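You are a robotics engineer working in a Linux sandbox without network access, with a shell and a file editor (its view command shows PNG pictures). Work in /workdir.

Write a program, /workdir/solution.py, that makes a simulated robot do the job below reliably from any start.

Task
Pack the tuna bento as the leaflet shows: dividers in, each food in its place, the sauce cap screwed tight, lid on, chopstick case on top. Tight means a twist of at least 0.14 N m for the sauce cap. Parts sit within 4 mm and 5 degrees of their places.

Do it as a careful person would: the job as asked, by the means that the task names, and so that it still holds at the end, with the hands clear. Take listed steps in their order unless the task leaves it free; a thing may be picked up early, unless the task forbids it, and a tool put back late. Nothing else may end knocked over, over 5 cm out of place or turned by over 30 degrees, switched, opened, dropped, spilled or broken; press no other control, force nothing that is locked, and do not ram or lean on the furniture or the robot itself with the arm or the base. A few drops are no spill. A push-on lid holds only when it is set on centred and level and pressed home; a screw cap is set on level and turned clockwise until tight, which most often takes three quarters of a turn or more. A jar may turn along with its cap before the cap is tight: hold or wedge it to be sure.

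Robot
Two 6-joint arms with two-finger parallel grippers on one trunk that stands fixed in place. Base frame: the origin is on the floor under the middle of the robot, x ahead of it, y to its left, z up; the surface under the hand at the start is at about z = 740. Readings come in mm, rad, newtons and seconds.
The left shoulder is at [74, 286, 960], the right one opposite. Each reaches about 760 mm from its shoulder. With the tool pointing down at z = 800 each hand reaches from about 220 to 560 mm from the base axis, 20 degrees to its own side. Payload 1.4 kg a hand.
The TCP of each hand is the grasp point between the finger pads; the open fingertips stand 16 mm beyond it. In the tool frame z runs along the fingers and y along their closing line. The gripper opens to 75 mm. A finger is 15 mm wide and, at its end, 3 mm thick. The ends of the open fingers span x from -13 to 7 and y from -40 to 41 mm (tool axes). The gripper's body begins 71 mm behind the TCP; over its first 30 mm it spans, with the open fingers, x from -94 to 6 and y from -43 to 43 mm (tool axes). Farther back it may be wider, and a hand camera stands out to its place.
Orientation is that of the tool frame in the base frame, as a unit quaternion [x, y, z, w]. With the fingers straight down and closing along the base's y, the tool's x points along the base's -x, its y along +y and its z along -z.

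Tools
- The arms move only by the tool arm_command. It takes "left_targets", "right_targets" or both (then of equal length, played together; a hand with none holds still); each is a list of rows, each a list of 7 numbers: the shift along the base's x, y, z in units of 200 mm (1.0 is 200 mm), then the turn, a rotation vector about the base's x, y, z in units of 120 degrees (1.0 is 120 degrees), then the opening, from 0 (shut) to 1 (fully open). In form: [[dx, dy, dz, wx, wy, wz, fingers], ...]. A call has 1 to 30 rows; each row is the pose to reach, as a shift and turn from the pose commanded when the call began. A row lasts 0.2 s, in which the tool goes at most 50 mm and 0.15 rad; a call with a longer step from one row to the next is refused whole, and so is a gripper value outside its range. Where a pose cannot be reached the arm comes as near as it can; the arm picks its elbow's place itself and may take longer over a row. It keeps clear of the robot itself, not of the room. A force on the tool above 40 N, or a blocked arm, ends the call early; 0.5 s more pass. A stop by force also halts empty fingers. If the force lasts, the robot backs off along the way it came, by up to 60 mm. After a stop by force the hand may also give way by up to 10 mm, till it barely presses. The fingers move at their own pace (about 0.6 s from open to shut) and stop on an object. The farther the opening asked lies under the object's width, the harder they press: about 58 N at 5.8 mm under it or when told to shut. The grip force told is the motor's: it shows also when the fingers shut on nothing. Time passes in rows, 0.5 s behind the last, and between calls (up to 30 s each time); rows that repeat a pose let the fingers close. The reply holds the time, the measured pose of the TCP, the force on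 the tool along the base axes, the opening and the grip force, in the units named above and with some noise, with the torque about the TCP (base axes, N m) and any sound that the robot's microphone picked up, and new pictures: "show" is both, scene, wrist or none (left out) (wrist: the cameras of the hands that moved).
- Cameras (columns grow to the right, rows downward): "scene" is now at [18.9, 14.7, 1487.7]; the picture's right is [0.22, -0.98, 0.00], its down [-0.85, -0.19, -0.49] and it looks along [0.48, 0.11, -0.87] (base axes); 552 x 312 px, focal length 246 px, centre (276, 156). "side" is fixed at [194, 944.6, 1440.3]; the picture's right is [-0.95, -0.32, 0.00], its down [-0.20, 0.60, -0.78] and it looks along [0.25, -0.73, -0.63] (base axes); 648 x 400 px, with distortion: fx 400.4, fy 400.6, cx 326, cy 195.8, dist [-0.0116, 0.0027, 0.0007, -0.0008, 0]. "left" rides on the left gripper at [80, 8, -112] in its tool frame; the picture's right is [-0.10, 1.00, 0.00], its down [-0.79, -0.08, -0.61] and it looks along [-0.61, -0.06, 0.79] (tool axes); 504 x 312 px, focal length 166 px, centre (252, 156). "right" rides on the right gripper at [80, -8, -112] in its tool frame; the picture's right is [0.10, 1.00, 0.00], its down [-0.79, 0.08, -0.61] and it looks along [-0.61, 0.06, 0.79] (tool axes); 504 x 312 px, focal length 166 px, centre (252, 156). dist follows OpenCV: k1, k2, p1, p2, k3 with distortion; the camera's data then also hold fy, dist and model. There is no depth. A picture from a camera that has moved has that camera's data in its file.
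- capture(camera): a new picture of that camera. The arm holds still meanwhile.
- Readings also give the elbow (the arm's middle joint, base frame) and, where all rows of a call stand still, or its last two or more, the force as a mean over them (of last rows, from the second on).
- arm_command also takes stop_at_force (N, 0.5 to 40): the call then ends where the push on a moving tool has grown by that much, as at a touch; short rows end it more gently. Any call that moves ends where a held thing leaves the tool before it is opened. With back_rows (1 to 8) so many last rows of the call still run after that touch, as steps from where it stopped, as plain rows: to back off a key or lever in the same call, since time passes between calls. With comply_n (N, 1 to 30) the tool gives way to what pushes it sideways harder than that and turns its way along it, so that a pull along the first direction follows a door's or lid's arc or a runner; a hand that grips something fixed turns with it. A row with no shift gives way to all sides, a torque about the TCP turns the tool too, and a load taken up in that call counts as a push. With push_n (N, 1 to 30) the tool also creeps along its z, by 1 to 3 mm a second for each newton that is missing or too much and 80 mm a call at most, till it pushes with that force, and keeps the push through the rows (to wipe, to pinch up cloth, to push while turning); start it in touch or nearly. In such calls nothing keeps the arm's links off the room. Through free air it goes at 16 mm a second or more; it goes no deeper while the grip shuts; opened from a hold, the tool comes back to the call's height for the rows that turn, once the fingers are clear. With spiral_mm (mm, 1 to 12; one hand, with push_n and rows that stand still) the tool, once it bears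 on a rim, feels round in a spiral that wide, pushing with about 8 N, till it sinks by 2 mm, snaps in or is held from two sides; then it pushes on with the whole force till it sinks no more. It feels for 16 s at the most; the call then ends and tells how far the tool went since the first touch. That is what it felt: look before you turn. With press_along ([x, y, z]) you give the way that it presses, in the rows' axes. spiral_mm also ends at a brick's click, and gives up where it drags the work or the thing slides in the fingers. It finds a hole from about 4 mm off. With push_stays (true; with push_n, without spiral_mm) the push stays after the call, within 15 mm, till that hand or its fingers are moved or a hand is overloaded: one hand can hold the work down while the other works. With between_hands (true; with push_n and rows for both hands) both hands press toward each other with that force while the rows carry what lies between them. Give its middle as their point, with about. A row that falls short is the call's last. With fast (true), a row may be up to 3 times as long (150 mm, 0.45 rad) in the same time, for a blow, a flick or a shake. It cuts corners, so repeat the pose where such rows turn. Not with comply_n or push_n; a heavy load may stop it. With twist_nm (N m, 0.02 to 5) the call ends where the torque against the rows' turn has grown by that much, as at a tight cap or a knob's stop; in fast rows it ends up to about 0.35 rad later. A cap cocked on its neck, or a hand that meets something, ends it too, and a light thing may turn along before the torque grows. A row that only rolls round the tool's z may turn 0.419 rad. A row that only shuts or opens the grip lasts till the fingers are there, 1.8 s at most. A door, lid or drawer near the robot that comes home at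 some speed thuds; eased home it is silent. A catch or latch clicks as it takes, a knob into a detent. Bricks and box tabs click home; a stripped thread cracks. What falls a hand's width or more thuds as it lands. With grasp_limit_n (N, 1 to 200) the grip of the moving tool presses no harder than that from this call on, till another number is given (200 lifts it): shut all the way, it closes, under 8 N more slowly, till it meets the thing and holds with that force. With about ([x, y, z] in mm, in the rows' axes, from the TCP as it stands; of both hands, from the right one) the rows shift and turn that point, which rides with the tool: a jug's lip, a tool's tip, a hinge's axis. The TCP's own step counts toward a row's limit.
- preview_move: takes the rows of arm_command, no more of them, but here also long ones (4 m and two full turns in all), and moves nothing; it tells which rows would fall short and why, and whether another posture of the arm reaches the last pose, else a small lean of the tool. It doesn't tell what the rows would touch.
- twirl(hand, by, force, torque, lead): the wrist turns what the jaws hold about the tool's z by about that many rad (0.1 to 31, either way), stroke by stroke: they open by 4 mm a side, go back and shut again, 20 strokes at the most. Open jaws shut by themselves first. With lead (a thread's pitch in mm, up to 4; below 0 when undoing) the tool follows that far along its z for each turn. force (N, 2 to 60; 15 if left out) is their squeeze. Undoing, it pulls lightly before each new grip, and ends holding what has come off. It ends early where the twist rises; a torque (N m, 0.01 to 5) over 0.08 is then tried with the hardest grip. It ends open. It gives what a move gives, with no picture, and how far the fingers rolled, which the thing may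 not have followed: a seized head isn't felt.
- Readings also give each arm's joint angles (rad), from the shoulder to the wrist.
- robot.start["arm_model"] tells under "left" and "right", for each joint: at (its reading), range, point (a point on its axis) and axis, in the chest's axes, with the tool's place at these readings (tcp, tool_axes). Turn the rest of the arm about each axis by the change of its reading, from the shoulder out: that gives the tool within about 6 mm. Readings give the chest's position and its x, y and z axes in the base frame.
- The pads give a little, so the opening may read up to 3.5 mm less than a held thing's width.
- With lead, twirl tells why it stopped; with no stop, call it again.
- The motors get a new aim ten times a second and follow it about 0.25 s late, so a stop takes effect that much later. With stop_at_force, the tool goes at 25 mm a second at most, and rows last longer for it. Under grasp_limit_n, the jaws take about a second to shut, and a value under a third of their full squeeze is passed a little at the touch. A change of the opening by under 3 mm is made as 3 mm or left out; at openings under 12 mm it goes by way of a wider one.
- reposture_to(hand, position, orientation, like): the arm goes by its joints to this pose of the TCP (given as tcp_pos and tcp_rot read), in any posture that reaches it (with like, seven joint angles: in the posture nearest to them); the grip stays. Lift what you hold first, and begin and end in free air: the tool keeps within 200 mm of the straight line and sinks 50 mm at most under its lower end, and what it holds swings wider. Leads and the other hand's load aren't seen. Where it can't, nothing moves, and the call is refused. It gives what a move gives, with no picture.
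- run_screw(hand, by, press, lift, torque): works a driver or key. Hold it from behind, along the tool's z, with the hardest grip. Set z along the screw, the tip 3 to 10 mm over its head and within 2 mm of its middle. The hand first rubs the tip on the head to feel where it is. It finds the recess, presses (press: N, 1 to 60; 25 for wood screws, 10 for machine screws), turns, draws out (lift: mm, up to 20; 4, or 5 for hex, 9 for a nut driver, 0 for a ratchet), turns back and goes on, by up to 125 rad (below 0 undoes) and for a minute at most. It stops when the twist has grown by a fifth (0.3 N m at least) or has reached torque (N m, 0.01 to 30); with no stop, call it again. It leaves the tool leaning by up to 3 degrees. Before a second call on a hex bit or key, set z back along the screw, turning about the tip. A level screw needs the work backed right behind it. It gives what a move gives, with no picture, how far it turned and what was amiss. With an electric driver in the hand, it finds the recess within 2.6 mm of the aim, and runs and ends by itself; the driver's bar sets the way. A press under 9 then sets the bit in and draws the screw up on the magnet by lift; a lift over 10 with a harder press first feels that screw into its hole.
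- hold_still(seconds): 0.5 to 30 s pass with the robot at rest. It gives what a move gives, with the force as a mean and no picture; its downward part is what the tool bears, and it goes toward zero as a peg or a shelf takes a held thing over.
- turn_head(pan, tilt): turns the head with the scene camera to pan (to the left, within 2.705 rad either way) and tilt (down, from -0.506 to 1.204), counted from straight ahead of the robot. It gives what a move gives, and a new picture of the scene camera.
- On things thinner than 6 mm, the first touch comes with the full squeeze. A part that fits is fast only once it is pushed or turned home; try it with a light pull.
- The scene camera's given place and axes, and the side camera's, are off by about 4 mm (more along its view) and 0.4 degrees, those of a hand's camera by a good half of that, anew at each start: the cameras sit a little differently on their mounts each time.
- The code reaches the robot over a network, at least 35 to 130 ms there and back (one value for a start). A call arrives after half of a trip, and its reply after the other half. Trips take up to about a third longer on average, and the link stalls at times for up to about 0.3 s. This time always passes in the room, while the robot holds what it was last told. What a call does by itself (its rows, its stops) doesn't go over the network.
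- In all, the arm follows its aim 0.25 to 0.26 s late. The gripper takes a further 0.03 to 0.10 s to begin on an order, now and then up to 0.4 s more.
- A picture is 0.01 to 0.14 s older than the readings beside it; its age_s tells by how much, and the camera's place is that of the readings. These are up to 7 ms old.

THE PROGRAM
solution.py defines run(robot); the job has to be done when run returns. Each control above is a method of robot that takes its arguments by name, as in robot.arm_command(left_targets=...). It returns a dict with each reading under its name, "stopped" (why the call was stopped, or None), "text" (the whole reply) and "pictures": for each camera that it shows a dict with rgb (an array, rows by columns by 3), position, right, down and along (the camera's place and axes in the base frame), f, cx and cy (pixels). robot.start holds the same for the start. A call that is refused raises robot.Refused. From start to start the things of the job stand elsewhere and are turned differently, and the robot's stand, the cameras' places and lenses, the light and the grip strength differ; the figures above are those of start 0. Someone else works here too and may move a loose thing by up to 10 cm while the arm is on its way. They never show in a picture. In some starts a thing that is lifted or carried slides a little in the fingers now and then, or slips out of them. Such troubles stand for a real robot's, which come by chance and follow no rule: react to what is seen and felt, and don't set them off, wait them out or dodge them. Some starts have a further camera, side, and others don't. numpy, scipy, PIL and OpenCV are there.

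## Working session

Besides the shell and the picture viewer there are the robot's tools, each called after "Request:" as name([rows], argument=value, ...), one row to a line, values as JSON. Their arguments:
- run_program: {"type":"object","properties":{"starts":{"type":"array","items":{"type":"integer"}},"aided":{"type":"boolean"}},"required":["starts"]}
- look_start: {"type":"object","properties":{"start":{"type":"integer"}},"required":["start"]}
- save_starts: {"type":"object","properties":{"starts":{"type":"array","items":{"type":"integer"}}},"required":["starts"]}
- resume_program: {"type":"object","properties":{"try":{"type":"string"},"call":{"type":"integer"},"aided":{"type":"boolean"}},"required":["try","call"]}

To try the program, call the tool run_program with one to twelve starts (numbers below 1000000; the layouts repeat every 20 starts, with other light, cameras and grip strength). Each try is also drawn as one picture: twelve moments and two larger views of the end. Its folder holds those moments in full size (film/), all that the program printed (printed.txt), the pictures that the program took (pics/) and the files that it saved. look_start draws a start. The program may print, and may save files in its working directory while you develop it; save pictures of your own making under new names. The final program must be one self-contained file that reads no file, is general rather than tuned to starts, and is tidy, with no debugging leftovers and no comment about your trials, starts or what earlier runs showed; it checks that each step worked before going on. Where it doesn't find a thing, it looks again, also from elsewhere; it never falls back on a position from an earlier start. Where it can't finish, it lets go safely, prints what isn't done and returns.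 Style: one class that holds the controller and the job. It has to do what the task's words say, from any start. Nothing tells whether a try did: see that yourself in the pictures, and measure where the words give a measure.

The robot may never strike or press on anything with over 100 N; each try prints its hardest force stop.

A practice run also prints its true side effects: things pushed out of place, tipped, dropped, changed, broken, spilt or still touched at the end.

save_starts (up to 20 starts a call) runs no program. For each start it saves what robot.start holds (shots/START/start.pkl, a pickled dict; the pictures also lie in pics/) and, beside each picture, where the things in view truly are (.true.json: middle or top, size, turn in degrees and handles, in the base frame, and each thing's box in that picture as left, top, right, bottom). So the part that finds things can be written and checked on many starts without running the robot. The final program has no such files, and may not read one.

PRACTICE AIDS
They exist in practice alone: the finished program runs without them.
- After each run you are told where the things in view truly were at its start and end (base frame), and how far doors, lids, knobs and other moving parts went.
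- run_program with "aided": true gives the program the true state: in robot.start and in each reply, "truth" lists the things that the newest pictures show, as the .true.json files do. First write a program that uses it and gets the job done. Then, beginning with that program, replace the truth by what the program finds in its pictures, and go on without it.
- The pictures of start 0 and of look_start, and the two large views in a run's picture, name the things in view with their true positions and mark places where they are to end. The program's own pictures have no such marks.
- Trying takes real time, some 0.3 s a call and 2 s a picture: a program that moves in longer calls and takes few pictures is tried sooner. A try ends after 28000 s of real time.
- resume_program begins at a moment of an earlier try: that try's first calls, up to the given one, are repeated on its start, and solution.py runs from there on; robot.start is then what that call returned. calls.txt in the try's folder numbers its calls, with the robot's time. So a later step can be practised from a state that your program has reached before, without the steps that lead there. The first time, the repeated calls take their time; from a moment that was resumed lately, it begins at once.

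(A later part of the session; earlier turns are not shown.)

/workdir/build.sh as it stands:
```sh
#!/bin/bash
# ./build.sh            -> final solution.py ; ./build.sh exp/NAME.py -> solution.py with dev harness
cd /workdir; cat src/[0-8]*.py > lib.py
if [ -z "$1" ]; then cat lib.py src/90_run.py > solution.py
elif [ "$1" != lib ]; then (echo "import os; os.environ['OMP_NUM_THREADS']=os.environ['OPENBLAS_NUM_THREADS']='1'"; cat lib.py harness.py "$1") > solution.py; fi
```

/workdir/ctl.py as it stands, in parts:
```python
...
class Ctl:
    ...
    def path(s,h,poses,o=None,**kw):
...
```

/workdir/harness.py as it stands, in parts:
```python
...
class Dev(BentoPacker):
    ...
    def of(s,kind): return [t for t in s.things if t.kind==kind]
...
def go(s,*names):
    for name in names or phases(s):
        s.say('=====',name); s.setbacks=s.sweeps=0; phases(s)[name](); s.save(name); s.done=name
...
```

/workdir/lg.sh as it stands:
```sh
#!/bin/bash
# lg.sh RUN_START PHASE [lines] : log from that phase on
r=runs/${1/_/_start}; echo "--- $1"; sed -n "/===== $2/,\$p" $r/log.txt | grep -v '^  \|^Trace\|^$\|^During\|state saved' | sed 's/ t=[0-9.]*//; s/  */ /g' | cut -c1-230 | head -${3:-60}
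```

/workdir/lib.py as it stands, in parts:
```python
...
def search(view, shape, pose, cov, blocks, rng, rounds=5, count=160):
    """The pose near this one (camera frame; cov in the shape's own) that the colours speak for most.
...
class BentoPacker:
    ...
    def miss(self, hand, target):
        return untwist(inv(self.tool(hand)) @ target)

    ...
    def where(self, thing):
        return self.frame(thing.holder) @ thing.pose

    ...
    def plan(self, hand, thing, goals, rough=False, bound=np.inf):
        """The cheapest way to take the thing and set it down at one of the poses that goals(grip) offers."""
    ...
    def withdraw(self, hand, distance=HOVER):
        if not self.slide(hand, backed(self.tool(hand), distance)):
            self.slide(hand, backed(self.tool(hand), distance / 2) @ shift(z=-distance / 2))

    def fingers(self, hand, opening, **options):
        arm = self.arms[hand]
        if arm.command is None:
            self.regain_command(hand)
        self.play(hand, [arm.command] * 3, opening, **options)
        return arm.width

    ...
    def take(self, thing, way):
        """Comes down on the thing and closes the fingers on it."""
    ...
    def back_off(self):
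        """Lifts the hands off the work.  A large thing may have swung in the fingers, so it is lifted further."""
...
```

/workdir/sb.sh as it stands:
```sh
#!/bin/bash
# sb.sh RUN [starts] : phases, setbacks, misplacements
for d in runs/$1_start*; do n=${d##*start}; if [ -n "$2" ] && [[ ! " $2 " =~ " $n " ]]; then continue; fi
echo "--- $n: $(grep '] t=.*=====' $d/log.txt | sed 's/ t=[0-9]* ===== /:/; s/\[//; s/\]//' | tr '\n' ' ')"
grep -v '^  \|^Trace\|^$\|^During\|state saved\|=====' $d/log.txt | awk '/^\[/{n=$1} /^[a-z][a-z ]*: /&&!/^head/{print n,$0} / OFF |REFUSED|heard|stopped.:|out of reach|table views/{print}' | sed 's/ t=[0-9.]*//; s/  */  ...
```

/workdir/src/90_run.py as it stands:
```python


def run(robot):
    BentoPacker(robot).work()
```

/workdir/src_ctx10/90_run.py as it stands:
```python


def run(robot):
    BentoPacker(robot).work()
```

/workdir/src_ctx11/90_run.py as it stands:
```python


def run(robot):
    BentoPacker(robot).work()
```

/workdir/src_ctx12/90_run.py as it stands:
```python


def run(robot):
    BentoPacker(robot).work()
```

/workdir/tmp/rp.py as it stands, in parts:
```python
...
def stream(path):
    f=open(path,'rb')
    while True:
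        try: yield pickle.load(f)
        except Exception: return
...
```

```bash
cd /workdir; ./sb.sh 042 | cut -c1-190; grep -n "grasp miss" runs/042_start{101,106,112}/log.txt | awk '{ if ($NF+0>7.5 && $NF+0<24) print }' | cut -c1-150
```

```text
--- 101: 0:survey 59:box 105:dividers 205:fan 207:tuna 359:omelette 438:rice 554:cups 608:rolls 684:pot 730:cap 852:check 876:lid 907:case 
[35] table views
[233] OFF tuna [3.4 3.5 0. ] yaw 0.3 tilt 0.0 true [4. 1. 0.] yaw 0 tilt 0
[235] OFF tuna [3.5 3.4 0. ] yaw 0.4 tilt 0.0 true [4. 1. 0.] yaw 0 tilt 0
[548] OFF rice ball [ 2.8 -0.5 -0. ] yaw -0.7 tilt 0.0 true [ 3. -1. 0.] yaw 0 tilt 0
[822] arm_command {'stopped': 'stopped in row 4 (left hand): the torque grew by the amount asked; the commanded pose is now the measured one'}
[824] arm_command {'stopped': 'stopped in row 4 (left hand): the torque grew by the amount asked; the commanded pose is now the measured one'}
--- 106: 0:survey 57:box 147:dividers 259:fan 261:tuna 420:omelette 515:rice 730:cups 832:rolls 949:pot 975:cap 1075:check 1099:lid 1136:case 
[34] table views
[104] box: the case is not where it was
[569] OFF rice ball [ 3.1 -1.7 -0. ] yaw -0.8 tilt 0.0 true [ 3. -1. 0.] yaw 0 tilt 0
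[571] OFF rice ball [ 2.9 -2. -0. ] yaw -1.7 tilt 0.0 true [ 3. -1. 0.] yaw 0 tilt 0
[595] OFF rice ball [ 2.8 -1.4 -0. ] yaw -0.3 tilt 0.0 true [3. 0. 0.] yaw 0 tilt 0
[597] OFF rice ball [ 2.3 -2.1 0. ] yaw 0.6 tilt 0.0 true [3. 0. 0.] yaw 0 tilt 0
[617] OFF rice ball [ 3.4 -2.2 0. ] yaw -0.3 tilt 0.0 true [3. 0. 0.] yaw 0 tilt 0
[619] OFF rice ball [ 3.8 -0.2 -0. ] yaw -0.9 tilt 0.0 true [3. 0. 0.] yaw 0 tilt 0
[642] rice ball: the rice ball is not where it was
[673] arm_command {'stopped': 'stopped in row 3 (right hand): the force on the tool passed its limit at 40 N (the readings are from after the stop); t
[1052] arm_command {'stopped': 'stopped in row 4 (left hand): the torque grew by the amount asked; the commanded pose is now the measured one'}
[1054] arm_command {'stopped': 'stopped in row 4 (left hand): the torque grew by the amount asked; the commanded pose is now the measured one'}
[1132] stops so far: 1, the hardest at 40 N
[1163] OFF case [ 1.8 -0.3 -0.1] yaw -0.2 tilt 0.1 doubt 
--- 107: 0:survey 56:box 119:dividers 229:fan 231:tuna 387:omelette 498:rice 670:cups 781:rolls 837:pot 861:cap 1009:check 1033:lid 1071:case 
[34] table views
[292] OFF tuna [-3.5 0.9 0. ] yaw -0.2 tilt 0.0 true [-4. 1. 0.] yaw 0 tilt 0
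[294] OFF tuna [-3.4 1. 0. ] yaw -0.4 tilt 0.0 true [-4. 1. 0.] yaw 0 tilt 0
[349] arm_command {'stopped': 'stopped in row 8 (left hand): the held thing left the tool; the commanded pose is now the measured one'}
[349] tuna: the tuna slipped out of the fingers
[923] arm_command {'stopped': 'stopped in row 5 (left hand): the torque grew by the amount asked; the commanded pose is now the measured one'}
[924] REFUSED reposture_to it found no way there; nothing moved
[925] arm_command {'stopped': 'stopped in row 4 (left hand): the torque grew by the amount asked; the commanded pose is now the measured one'}
[926] REFUSED reposture_to it found no way there; nothing moved
[946] OFF closed pot [ 2.7 -2.4 -0. ] yaw -0.0 tilt 0.0 
[948] OFF closed pot [ 2.6 -2.2 -0. ] yaw -0.0 tilt 0.0 
[975] OFF closed pot [ 3. -0.6 -0. ] yaw -0.0 tilt 0.0 
[977] OFF closed pot [ 3.1 -0.8 0. ] yaw -0.0 tilt 0.0 
--- 108: 0:survey 59:box 158:dividers 269:fan 271:tuna 434:omelette 541:rice 732:cups 855:rolls 932:pot 975:cap 1101:check 1125:lid 1158:case 
[35] table views
[605] OFF rice ball [ 3.8 -0.4 -0. ] yaw -2.6 tilt 0.0 true [5. 0. 0.] yaw 0 tilt 0
[607] OFF rice ball [ 3.7 0.1 -0. ] yaw -2.6 tilt 0.0 true [5. 0. 0.] yaw 0 tilt 0
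[631] OFF rice ball [ 3.8 -1.4 0. ] yaw 0.1 tilt 0.0 true [ 4. -1. 0.] yaw 0 tilt 0
[633] OFF rice ball [ 3.9 -1.5 0. ] yaw -0.7 tilt 0.0 true [ 4. -1. 0.] yaw 0 tilt 0
[780] OFF ginger cup [-4.8 1.2 0. ] yaw -0.0 tilt 0.0 true [-4. 2. 0.] yaw -0 tilt 0
[782] OFF ginger cup [-4.8 1.2 0. ] yaw -0.0 tilt 0.0 true [-4. 2. 0.] yaw -0 tilt 0
[877] OFF roll [ 2.6 1.3 -0. ] yaw 0.0 tilt 0.0 true [2. 2. 0.] yaw -0 tilt 0
[879] OFF roll [ 2.6 1.3 -0. ] yaw 0.0 tilt 0.0 true [2. 2. 0.] yaw -0 tilt 0
[1081] arm_command {'stopped': 'stopped in row 4 (left hand): the torque grew by the amount asked; the commanded pose is now the measured one'}
[1083] arm_command {'stopped': 'stopped in row 5 (left hand): the torque grew by the amount asked; the commanded pose is now the measured one'}
[1084] REFUSED reposture_to it found no way there; nothing moved
--- 109: 0:survey 60:box 138:dividers 258:fan 260:tuna 412:omelette 519:rice 724:cups 842:rolls 926:pot 976:cap 1115:check 1139:lid 1175:case 
[37] table views
[589] OFF rice ball [ 2.8 -1. 0. ] yaw 1.1 tilt 0.0 true [ 3. -1. 0.] yaw 0 tilt 0
[591] OFF rice ball [ 2.7 -1.7 0. ] yaw 0.5 tilt 0.0 true [ 3. -1. 0.] yaw 0 tilt 0
[618] OFF rice ball [ 2.8 -1.9 0. ] yaw 1.2 tilt 0.0 true [ 3. -1. 0.] yaw 1 tilt 0
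[620] OFF rice ball [ 2.8 -2.1 0. ] yaw 1.0 tilt 0.0 true [ 3. -1. 0.] yaw 1 tilt 0
[1092] arm_command {'stopped': 'stopped in row 8 (left hand): the torque grew by the amount asked; the commanded pose is now the measured one'}
[1094] arm_command {'stopped': 'stopped in row 4 (left hand): the torque grew by the amount asked; the commanded pose is now the measured one'}
[1095] REFUSED reposture_to it found no way there; nothing moved
--- 112: 0:survey 58:box 168:dividers 268:fan 270:tuna 406:omelette 545:rice 751:cups 851:rolls 921:pot 965:cap 1107:check 1131:lid 1169:case 
[35] table views
[94] arm_command {'stopped': 'stopped in row 7 (left hand): the held thing left the tool; the commanded pose is now the measured one'}
[94] box: the lid slipped out of the fingers
[476] arm_command {'stopped': 'stopped in row 10 (right hand): the held thing left the tool; the commanded pose is now the measured one'}
[476] omelette: the omelette slipped out of the fingers
[635] OFF rice ball [ 4.8 -0.2 -0. ] yaw -1.0 tilt 0.0 true [ 5. -0. 0.] yaw 0 tilt 0
[637] OFF rice ball [ 4.8 -0.2 0. ] yaw -0.2 tilt 0.0 true [ 5. -0. 0.] yaw 0 tilt 0
[1084] arm_command {'stopped': 'stopped in row 5 (left hand): the torque grew by the amount asked; the commanded pose is now the measured one'}
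[1086] arm_command {'stopped': 'stopped in row 4 (left hand): the torque grew by the amount asked; the commanded pose is now the measured one'}
--- 115: 0:survey 68:box 203:dividers 319:fan 321:tuna 476:omelette 608:rice 769:cups 842:rolls 966:pot 988:cap 1142:check 1166:lid 1326:case 
[45] table views
[175] arm_command {'stopped': 'stopped in row 10 (left hand): the held thing left the tool; the commanded pose is now the measured one'}
[175] box: the box slipped out of the fingers
[683] OFF rice ball [4.4 0.6 0. ] yaw -0.6 tilt 0.0 true [4. 0. 0.] yaw 0 tilt 0
[685] OFF rice ball [4.6 0.5 0. ] yaw -0.5 tilt 0.0 true [4. 0. 0.] yaw 0 tilt 0
[988] cap: the fingers do not get round the cap
[1081] arm_command {'stopped': 'stopped in row 6 (left hand): the torque grew by the amount asked; the commanded pose is now the measured one'}
[1082] REFUSED reposture_to it found no way there; nothing moved
[1083] arm_command {'stopped': 'stopped in row 26 (left hand): the torque grew by the amount asked; the commanded pose is now the measured one'}
[1084] REFUSED reposture_to it found no way there; nothing moved
[1117] arm_command {'stopped': 'stopped in row 4 (left hand): the torque grew by the amount asked; the commanded pose is now the measured one'}
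[1118] REFUSED reposture_to it found no way there; nothing moved
[1119] arm_command {'stopped': 'stopped in row 4 (left hand): the torque grew by the amount asked; the commanded pose is now the measured one'}
[1120] REFUSED reposture_to it found no way there; nothing moved
[1179] arm_command {'stopped': 'stopped in row 7 (left hand): the held thing left the tool; the commanded pose is now the measured one'}
[1179] lid: the lid slipped out of the fingers
[1187] table views
[1211] table views
[1211] lid: the lid is not to be found
[1235] table views
[1257] table views
--- 119: 0:survey 60:box 144:dividers 267:fan 269:tuna 439:omelette 556:rice 726:cups 832:rolls 934:pot 996:cap 1190:check 1214:lid 1258:case 
[37] table views
[607] OFF rice ball [3.7 0.4 0. ] yaw 0.2 tilt 0.0 true [ 4. -0. 0.] yaw 0 tilt 0
[609] OFF rice ball [4.1 0.4 0. ] yaw -0.5 tilt 0.0 true [ 4. -0. 0.] yaw 0 tilt 0
[1071] arm_command {'stopped': 'stopped in row 4 (left hand): the torque grew by the amount asked; the commanded pose is now the measured one'}
[1072] REFUSED reposture_to it found no way there; nothing moved
[1074] REFUSED reposture_to it found no way there; nothing moved
[1158] arm_command {'stopped': 'stopped in row 4 (left hand): the torque grew by the amount asked; the commanded pose is now the measured one'}
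[1160] arm_command {'stopped': 'stopped in row 4 (left hand): the torque grew by the amount asked; the commanded pose is now the measured one'}
runs/042_start101/log.txt:148:[403] t=697  grasp miss [ 0.4  1.3  1.3 -0.4 -0.  -0.6] width 39.6 force 7.9
runs/042_start101/log.txt:201:[693] t=1153  grasp miss [-0.1  0.3 -1.2  0.1  0.2  0.3] width 35.1 force 10.4
runs/042_start101/log.txt:203:[713] t=1190  grasp miss [ 0.8 -0.2  0.8 -0.4 -0.3  0.2] width 34.5 force 14.4
runs/042_start101/log.txt:259:[926] t=1620  grasp miss [ 0.1  0.2 -0.6 -0.1  0.   0.1] width 24.2 force 20.6
runs/042_start101/log.txt:261:[944] t=1652  grasp miss [ 1.2 -0.1  1.2 -0.1  0.4  0.2] width 21.4 force 21.5
runs/042_start106/log.txt:44:[117] t=293  grasp miss [ 1.2 -0.1  1.7 -0.   0.4  0.1] width 21.5 force 21.7
runs/042_start106/log.txt:145:[702] t=1150  grasp miss [ 1.2  0.6  1.2 -0.   0.2  0.2] width 45.0 force 7.7
runs/042_start106/log.txt:161:[814] t=1328  grasp miss [ 1.3  0.8  0.6 -0.2  0.3  0. ] width 32.0 force 8.2
runs/042_start106/log.txt:168:[841] t=1377  grasp miss [ 0.1  0.1  1.3  0.   0.1 -0.1] width 24.5 force 21.4
runs/042_start106/log.txt:184:[956] t=1557  grasp miss [-1.2  1.1  1.6 -0.2  0.4 -0.3] width 35.2 force 12.4
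runs/042_start106/log.txt:232:[1147] t=1895  grasp miss [-0.1  1.3  1.1 -0.3 -0.2 -0.3] width 21.5 force 21.8
runs/042_start112/log.txt:64:[138] t=340  grasp miss [-0.2  0.1  0.4  0.3  0.3 -0.2] width 21.5 force 21.6
runs/042_start112/log.txt:131:[505] t=904  grasp miss [-1.3 -1.  -1.6  0.1 -0.  -0.1] width 21.7 force 15.5
runs/042_start112/log.txt:133:[525] t=940  grasp miss [-1.5  0.5 -0.5  0.1 -0.3  0.1] width 36.5 force 20.2
runs/042_start112/log.txt:154:[675] t=1156  grasp miss [ 0.6  0.9  1.6 -0.1 -0.2  0.1] width 46.0 force 7.6
runs/042_start112/log.txt:159:[714] t=1220  grasp miss [ 0.7 -1.1  1.1  0.4  0.2  0.2] width 45.8 force 7.7
runs/042_start112/log.txt:173:[812] t=1374  grasp miss [ 0.7  0.3 -0.5 -0.1 -0.1  0.1] width 31.4 force 20.6
runs/042_start112/log.txt:194:[934] t=1554  grasp miss [ 0.8  0.9 -0.1 -0.2  0.7 -0.2] width 34.8 force 14.5
runs/042_start112/log.txt:247:[1179] t=2021  grasp miss [-0.1 -0.1  1.1  0.   0.3  0.1] width 21.5 force 21.8
```

```bash
cd /workdir && cat > tmp/g1.py <<'E'
import sys,glob; sys.path.insert(0,'tmp')
from rp import stream
import numpy as np, re
for run in sys.argv[1:]:
    d='runs/'+run.replace('_','_start'); L=open(d+'/log.txt').read().splitlines()
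    picks=[(int(l[1:l.index(']')]),l.split('PICK')[1].split('[')[0].strip()) for l in L if 'PICK' in l]
    out={}
    for n,name,kw,r in stream(d+'/calls.pkl'):
        if 'left_grip_force' not in r: continue
        p=[x for x in picks if x[0]<n]
        if not p: continue
        k,what=p[-1]; hand=what.split()[-1]
        if what.split()[0] not in('tuna','omelette','rice','roll','bean','ginger'): continue
        f=r[hand+'_grip_force']
        if f>out.get((k,what),(0,))[0]: out[(k,what)]=(f,n,r[hand+'_width'])
    print(run,*['%d %s %.0fN@%d w%.0f;'%(k[0],k[1],*v) for k,v in out.items() if v[0]>7.5])
E
python tmp/g1.py 042_{101,106,107,108,109,112,115,119}
```

```text
042_101 207 tuna left 8N@228 w37; 394 omelette right 8N@403 w40;
042_106 544 rice ball left 8N@556 w44; 690 rice ball left 8N@704 w45; 747 ginger cup left 8N@767 w34; 800 bean cup left 9N@815 w32; 832 roll right 21N@841 w24;
042_107 231 tuna left 20N@238 w41; 254 tuna left 8N@276 w41; 408 omelette left 8N@434 w40; 448 omelette right 8N@459 w40; 575 rice ball left 8N@593 w27;
042_108 271 tuna right 8N@283 w42; 344 tuna left 8N@370 w42; 633 rice ball left 8N@646 w46; 807 bean cup right 8N@819 w32; 825 bean cup left 8N@837 w32;
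042_109 620 rice ball left 20N@635 w45;
042_112 462 omelette right 36N@478 w0; 498 omelette right 16N@505 w22; 513 omelette left 20N@525 w36; 667 rice ball right 8N@677 w46; 707 rice ball left 9N@740 w46; 804 bean cup right 21N@812 w31;
042_115 376 tuna right 8N@386 w20; 637 rice ball left 8N@646 w29; 714 rice ball right 8N@731 w29;
042_119
```

```bash
cd /workdir && cat > tmp/g2.py <<'E'
import sys; sys.path.insert(0,'tmp')
from rp import stream
import numpy as np
for a in sys.argv[1:]:
    run,lo,hi,hand=a.split(':'); d='runs/'+run.replace('_','_start'); print('--',a); t0=None
    for n,name,kw,r in stream(d+'/calls.pkl'):
        if 't' in r:
            if int(lo)<=n<=int(hi):
                rows=kw.get(hand+'_targets',[]); print(n,name[:3],len(rows),'dt %.1f'%(r['t']-t0),'open %.1f'%(rows[-1][6]*75 if rows else -1),{k:v for k,v in kw.items() if 'targets' not in k and name=='arm_command'} or '','w',r[hand+'_width'],'F',r[hand+'_grip_force'],'ft',r[hand+'_ft_force'],'z',r[hand+'_tcp_pos'][2],r['stopped'] or '')
            t0=r['t']
E
python tmp/g2.py 042_106:839:846:right 042_112:503:508:right 042_112:523:528:left 042_107:236:240:left 042_109:633:637:left 042_112:810:814:right 042_112:472:480:right
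```

```text
-- 042_106:839:846:right
839 arm 6 dt 1.9 open 52.0  w 52.8 F 0.1 ft [-0.4, -1.2, 2.7] z 759.5 
841 arm 3 dt 3.4 open 0.0 {'grasp_limit_n': 3.5} w 24.5 F 21.4 ft [-0.1, -0.6, 2.9] z 757.7 
842 arm 7 dt 2.4 open 0.0  w 23.0 F 7.2 ft [0.0, 0.0, -2.7] z 813.1 
843 arm 30 dt 6.8 open 0.0  w 23.0 F 7.1 ft [5.9, -0.5, -1.8] z 822.0 
844 arm 8 dt 2.2 open 0.0  w 23.0 F 7.0 ft [5.6, -1.2, -1.6] z 834.4 
846 arm 7 dt 2.0 open 0.0  w 23.0 F 7.3 ft [-0.6, -0.9, 2.3] z 787.2 
-- 042_112:503:508:right
503 arm 6 dt 1.9 open 46.0  w 46.5 F 0.0 ft [-2.3, -2.5, 3.0] z 767.4 
505 arm 3 dt 3.3 open 0.0 {'grasp_limit_n': 3.5} w 21.7 F 15.5 ft [-0.7, -0.9, 3.0] z 767.2 
506 arm 8 dt 2.2 open 0.0  w 21.7 F 7.2 ft [0.0, -1.2, -4.0] z 822.9 
507 arm 23 dt 5.3 open 0.0  w 21.7 F 6.7 ft [6.3, 6.7, -0.9] z 824.3 
-- 042_112:523:528:left
523 arm 5 dt 1.7 open 62.0  w 61.6 F 0.0 ft [0.8, -1.0, 2.1] z 770.8 
525 arm 3 dt 3.4 open 0.0 {'grasp_limit_n': 3.5} w 36.5 F 20.2 ft [0.3, -2.2, 3.9] z 770.4 
526 arm 8 dt 2.2 open 0.0  w 36.7 F 6.2 ft [-0.9, -0.3, -2.7] z 826.4 
527 arm 30 dt 6.8 open 0.0  w 36.7 F 6.7 ft [-9.7, 2.5, -0.5] z 836.2 
528 arm 18 dt 4.2 open 0.0  w 36.7 F 7.0 ft [-7.9, -1.5, 0.1] z 839.0 
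-- 042_107:236:240:left
236 arm 5 dt 1.7 open 64.0  w 64.0 F 0.1 ft [0.3, -0.4, 2.5] z 774.2 
238 arm 3 dt 2.4 open 0.0 {'grasp_limit_n': 3.5} w 40.8 F 19.9 ft [-0.2, 1.1, 4.3] z 773.2 
239 arm 8 dt 2.1 open 0.0  w 40.0 F 7.3 ft [0.1, -0.9, -3.7] z 827.8 
240 arm 22 dt 5.1 open 0.0  w 40.0 F 7.0 ft [5.4, -0.9, -0.9] z 843.5 
-- 042_109:633:637:left
633 arm 3 dt 1.1 open 56.0  w 56.9 F 0.2 ft [0.6, 0.4, 2.0] z 784.7 
635 arm 3 dt 2.0 open 0.0 {'grasp_limit_n': 3.5} w 44.6 F 19.7 ft [-1.5, 0.9, 3.1] z 784.5 
636 arm 7 dt 1.9 open 0.0  w 45.7 F 7.6 ft [1.0, -0.2, -3.2] z 838.5 
637 arm 5 dt 1.6 open 0.0  w 45.7 F 7.7 ft [0.3, 0.2, -3.0] z 844.8 
-- 042_112:810:814:right
810 arm 6 dt 1.9 open 55.0  w 54.3 F 0.1 ft [0.4, -0.2, 2.2] z 768.3 
812 arm 3 dt 2.6 open 0.0 {'grasp_limit_n': 3.5} w 31.4 F 20.6 ft [1.1, -0.6, 3.4] z 768.1 
813 arm 8 dt 2.2 open 0.0  w 32.5 F 7.1 ft [1.7, -0.3, -3.2] z 825.1 
814 arm 21 dt 4.9 open 0.0  w 32.5 F 7.0 ft [-5.8, -6.1, 0.7] z 827.3 
-- 042_112:472:480:right
472 arm 1 dt 0.8 open 62.0  w 60.4 F 0.0 ft [-1.3, -0.4, 1.0] z 772.0 
474 arm 3 dt 2.8 open 0.0 {'grasp_limit_n': 3.5} w 39.7 F 7.1 ft [-2.1, 0.7, 2.6] z 771.8 
475 arm 8 dt 2.2 open 0.0  w 39.7 F 6.6 ft [0.8, 0.2, -4.2] z 823.4 
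476 arm 23 dt 3.3 open 0.0  w 16.0 F 0.1 ft [-0.5, 0.0, -0.1] z 829.7 stopped in row 10 (right hand): the held thing left the tool; the commanded pose is now the measured one
477 rep 0 dt 0.8 open -1.0  w 0.0 F 35.9 ft [-0.7, 0.4, -1.4] z 829.7 
478 arm 7 dt 2.0 open 0.0  w 0.0 F 36.2 ft [0.4, 0.5, -3.3] z 883.8 
479 arm 19 dt 4.5 open 75.0  w 75.0 F 0.0 ft [-8.7, -7.1, 0.9] z 806.0 
```

```bash
cd /workdir && ./lg.sh 042_101 tuna 40 | cut -c1-170; cat runs/042_start101/printed.txt | tail -5 | cut -c1-600; ls runs/042_start101
```

```text
--- 042_101
[207] ===== tuna
[207] PICK tuna left [ 430. -109.6 758. ] tilt 0 tool tilt 25 askew 0 open 64/44 cost 0.9/3.5 -> [410.2 286.2 767.9] yaw 91 tilt 0
[214] grasp miss [ 0.7 0.7 0.6 -0. -0.2 -0.3] width 38.5 force 3.1
[229] release [ 0.7 0.9 3.1 0.2 -0.1 -0. ] width 37.1 true [4. 1. 4.] yaw 0 tilt 0
[233] OFF tuna [3.4 3.5 0. ] yaw 0.3 tilt 0.0 true [4. 1. 0.] yaw 0 tilt 0
[235] OFF tuna [3.5 3.4 0. ] yaw 0.4 tilt 0.0 true [4. 1. 0.] yaw 0 tilt 0
[235] PICK tuna left [406.4 290.5 767.8] tilt 0 tool tilt 0 askew 0 open 52/44 cost 2.2/3.1 -> [409.9 287.1 767.8] yaw 91 tilt 0
[243] grasp miss [ 0.3 1. 2. -0.3 -0. 0.2] width 38.5 force 2.7
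[252] release [ 0.2 -0.5 4. -0.3 -0. 0.2] width 38.5 true [ 0. -1. 4.] yaw 0 tilt 0
[256] SITS tuna [-0. 1.8 0. ] yaw 0.1 tilt 0.0 true [ 0. -1. 0.] yaw 0 tilt 0
[256] PICK tuna right [ 310.6 -283.9 753.6] tilt 16 tool tilt 16 askew 0 open 42/22 cost 0.3/0.3 -> [295.8 49.1 758. ] yaw 130 tilt 0
[267] grasp miss [-0.6 -0. 0.2 -0.1 -0.2 -0.2] width 20.9 force 5.4
[276] PICK tuna left [296.8 52. 758. ] tilt 0 tool tilt 0 askew 0 open 64/44 cost 0.1/0.9 -> [408.6 336. 767.9] yaw 91 tilt 0
[288] grasp miss [ 0.9 -2. -1.3 0.2 0.2 0.4] width 42.6 force 3.4
[303] release [ 0.1 -0.8 2.8 -0.1 0. 0.1] width 42.6 true [ 0. -1. 2.] yaw 0 tilt 0
[307] SITS tuna [-0.4 -0.8 0. ] yaw 0.0 tilt 0.0 true [ 0. -1. 0.] yaw 0 tilt 0
[307] PICK tuna right [ 458.1 -170.8 757.7] tilt 0 tool tilt 0 askew 0 open 42/22 cost 0.2/0.2 -> [295.8 49.1 758. ] yaw -50 tilt 0
[319] grasp miss [-1.1 -1.5 -0.6 0.4 -0.1 -0.2] width 20.9 force 4.7
[328] PICK tuna left [259.9 50. 758. ] tilt 0 tool tilt 8 askew 0 open 64/44 cost 1.6/2.7 -> [409.3 312. 767.9] yaw 91 tilt 0
[339] grasp miss [-0. -0.6 -0.2 0.6 0.5 -0.3] width 41.8 force 6.1
[351] release [ 0.6 -0.2 3.6 -0.1 -0.1 -0.1] width 41.8 true [0. 0. 4.] yaw 0 tilt 1
[355] SITS tuna [-0.6 0.4 0. ] yaw -0.1 tilt 0.0 true [0. 0. 0.] yaw 0 tilt 0
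[357] SITS tuna [0.1 1.8 0. ] yaw -0.2 tilt 0.0 true [ 0. -1. 0.] yaw 0 tilt 0
[359] SITS tuna [-0.2 -0.8 -0. ] yaw 0.2 tilt 0.0 true [ 0. -1. 0.] yaw 0 tilt 0
[359] ===== omelette
[359] PICK omelette left [ 397.7 -177.7 761.2] tilt 0 tool tilt 25 askew 0 open 62/42 cost 1.5/4.4 -> [407.5 375.8 770.9] yaw 91 tilt 0
[371] grasp miss [0.7 1.2 2. 0.4 0.6 0.5] width 40.5 force 3.6
[388] release [ 0.1 0.4 2.1 -0.1 0.1 0. ] width 40.5 true [0. 0. 2.] yaw 0 tilt 2
[392] SITS omelette [-0.6 0. 0. ] yaw 1.5 tilt 0.0 true [-1. 0. 0.] yaw 0 tilt 0
[394] SITS tuna [-0.1 -0.7 -0. ] yaw -0.2 tilt 0.0 true [ 0. -1. 0.] yaw 0 tilt 0
[394] PICK omelette right [ 511.9 -146.8 761.1] tilt 0 tool tilt 0 askew 0 open 62/42 cost 0.1/0.3 -> [295.8 49.1 761. ] yaw 0 tilt 0
[403] grasp miss [ 0.4 1.3 1.3 -0.4 -0. -0.6] width 39.6 force 7.9
[412] PICK omelette left [259. 49.7 761. ] tilt 0 tool tilt 0 askew 0 open 62/42 cost 0.2/1.1 -> [406.4 409.4 770.8] yaw 92 tilt 0
[423] grasp miss [ 0.2 -0.4 0.3 -0. -0.2 0.6] width 40.0 force 6.1
[432] release [ 0.4 -0.6 4.2 -0.2 -0.3 0.2] width 40.0 true [1. 0. 4.] yaw 0 tilt 1
[436] SITS omelette [ 0.4 -0. -0. ] yaw -0.0 tilt 0.0 true [1. 0. 0.] yaw 0 tilt 0
[438] SITS omelette [-0.5 0.2 0. ] yaw 1.3 tilt 0.0 true [-1. 0. 0.] yaw 0 tilt 0
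[438] ===== rice
[438] PICK rice ball left [607.7 -17.4 754.5] tilt 0 tool tilt 45 askew 0 open 51/31 cost 1.9/1.9 -> [295.8 49.1 764.5] yaw 10 tilt 0
[453] GAUGE rice ball 30.9 31.0 [0]
[968] t=1691 done case  real 1863 cpu 82
box.stamp
box.state
calls.pkl
calls.txt
cap.stamp
cap.state
case.stamp
case.state
check.stamp
check.state
cups.stamp
cups.state
dividers.stamp
dividers.state
fan.stamp
fan.state
film
film.png
lid.stamp
lid.state
log.txt
obs.pkl
omelette.stamp
omelette.state
pics
pot.stamp
pot.state
printed.txt
rice.stamp
rice.state
rolls.stamp
rolls.state
solution.py
survey.stamp
survey.state
tuna.stamp
tuna.state
```

```bash
cd /workdir && cat > tmp/g3.py <<'E'
import sys,glob,re,collections; import numpy as np
D=collections.defaultdict(list)
for f in glob.glob('runs/0[34]*/log.txt'):
    last=None
    for l in open(f):
        m=re.search(r'PICK (.*?) (left|right) .*askew (\d+) open \d+/(\d+)',l)
        if m: last=m
        g=re.search(r'grasp miss.*width ([\d.]+) force ([\d.]+)',l)
        if g and last and int(last[3])<3 and float(g[2])<25: D[last[1],int(last[4])].append(float(g[1]))
for k,v in sorted(D.items()): print(k,len(v),np.percentile(v,[0,5,25,50,75,95,100]).round(1))
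E
python tmp/g3.py; ./lg.sh 042_106 rolls 12 | cut -c1-150
cat > exp/g1.py <<'E'
class Done(Exception): pass
def experiment(s):
    s.quiet=True; go(s,'survey'); mode=int(os.getcwd().split('start')[-1])//20%10
    def grasp(hand,th,g):
        out=[]; arm=s.arms[hand]; W=g.width; t=lambda:s.robot.t
        def do(w,**k):
            t0=t(); s.fingers(hand,w,**k); return '%.1f/%.0f(%.1f)'%(arm.width,arm.squeeze,t()-t0)
        for rep in range(10):
            if mode==0: r=[do(0,grasp_limit_n=3.5),do(0)]
            if mode==1: r=[do(W-3,grasp_limit_n=3.5),do(W-3)]
            if mode==2: r=[do(W-3,grasp_limit_n=3.5),do(0),do(0)]
            if mode==3: r=[do(W-2.5,grasp_limit_n=200),do(W-2.5)]
            if mode==4: r=[do(0,grasp_limit_n=1.5),do(0)]
            if mode==5: r=[do(W-2.5,grasp_limit_n=200),do(0,grasp_limit_n=3.5),do(0)]
            if mode==6: r=[do(W+1,grasp_limit_n=3.5),do(W-2.2),do(W-5.4),do(0)]
            if mode==7: r=[do(W-4.5,grasp_limit_n=3.5),do(W-4.5)]
            out.append(' '.join(r)); s.fingers(hand,g.opening)
        print('GRIP',mode,th.kind,W,' | '.join(out)); raise Done
    s.grasp=grasp
    for kind in ('tuna','omelette','roll','rice ball','bean cup','tuna','omelette','roll'):
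        ths=[t for t in s.of(kind) if t.pose is not None and not t.doubtful and not t.tries]
        ways=[(s.plan(h,t,lambda g:(s.where(t)[None],np.array([2.*(g.width<28)])),False,8),t) for t in ths for h in ['right']]
        ways=[w for w in ways if w[0]]
        if not ways: continue
        w,th=min(ways,key=lambda w:w[0].cost); th.tries=1
        try: s.take(th,w)
        except Done: s.withdraw(w.hand)
        except RuntimeError as e: print(e); s.back_off()
E
./build.sh exp/g1.py
```

```text
('bean cup', 35) 54 [31.1 31.6 32.3 32.6 33.  33.5 33.7]
('case', 22) 70 [21.  21.2 21.3 21.5 21.6 21.7 41.6]
('ginger cup', 35) 78 [32.8 32.9 33.3 33.6 33.9 34.1 34.4]
('omelette', 26) 36 [21.7 24.2 24.5 24.8 25.1 30.6 46.4]
('omelette', 42) 113 [36.5 38.  39.7 40.  40.5 41.3 61.8]
('pot', 36) 72 [32.9 33.6 34.6 35.1 35.5 35.6 36. ]
('rice ball', 29) 9 [26.  26.7 27.8 27.8 27.8 27.9 27.9]
('rice ball', 31) 67 [27.2 27.6 28.7 29.6 29.9 30.4 30.4]
('rice ball', 48) 144 [42.8 44.7 45.9 46.2 46.6 47.1 47.3]
('roll', 32) 93 [24.5 25.4 26.3 26.9 28.4 29.3 29.6]
('tuna', 22) 51 [17.9 18.8 20.9 21.  21.2 21.6 21.7]
('tuna', 44) 163 [38.5 40.  41.6 42.  42.6 43.  63.8]
--- 042_106
[832] ===== rolls
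[832] PICK roll right [ 291.3 -267.3 756.3] tilt 90 tool tilt 33 askew 0 open 52/32 cost 1.5/4.8 -> [ 347.7 -133.1 765.1] yaw 100 tilt 12
[841] grasp miss [ 0.1 0.1 1.3 0. 0.1 -0.1] width 24.5 force 21.4
[851] PICK roll left [ 347.4 -135.3 762. ] tilt 0 tool tilt 8 askew 0 open 52/32 cost 1.0/1.3 -> [419.5 495.9 771.5] yaw 177 tilt 0
[868] grasp miss [-0.5 1.9 -1.7 -0.2 -0.3 0. ] width 27.0 force 3.7
[886] release [-0.2 -0.9 1. 0. 0.2 -0.1] width 27.0 true [-0. 1. 2.] yaw -0 tilt 180
[890] SITS roll [ 0.1 0.4 -0.1] yaw 0.0 tilt 0.1 true [-0. 1. 0.] yaw -0 tilt 180
[890] PICK roll right [ 479.7 -129.9 762. ] tilt 0 tool tilt 0 askew 0 open 52/32 cost 0.2/2.3 -> [ 347.7 -133.1 762. ] yaw -90 tilt 0
[901] grasp miss [-0.4 0.7 0.1 -0.3 -0.4 -0.3] width 27.8 force 3.5
[910] PICK roll left [ 348.6 -132.6 762. ] tilt 0 tool tilt 0 askew 0 open 52/32 cost 0.5/0.7 -> [426.8 460.8 771.4] yaw -33 tilt 0
[925] grasp miss [ 0.4 1.2 1.9 -0.4 0.1 -0. ] width 27.8 force 2.5
[941] release [ 0.1 -0.8 2. -0.2 -0.3 -0.2] width 27.8 true [ 1. -0. 4.] yaw -0 tilt 0
```

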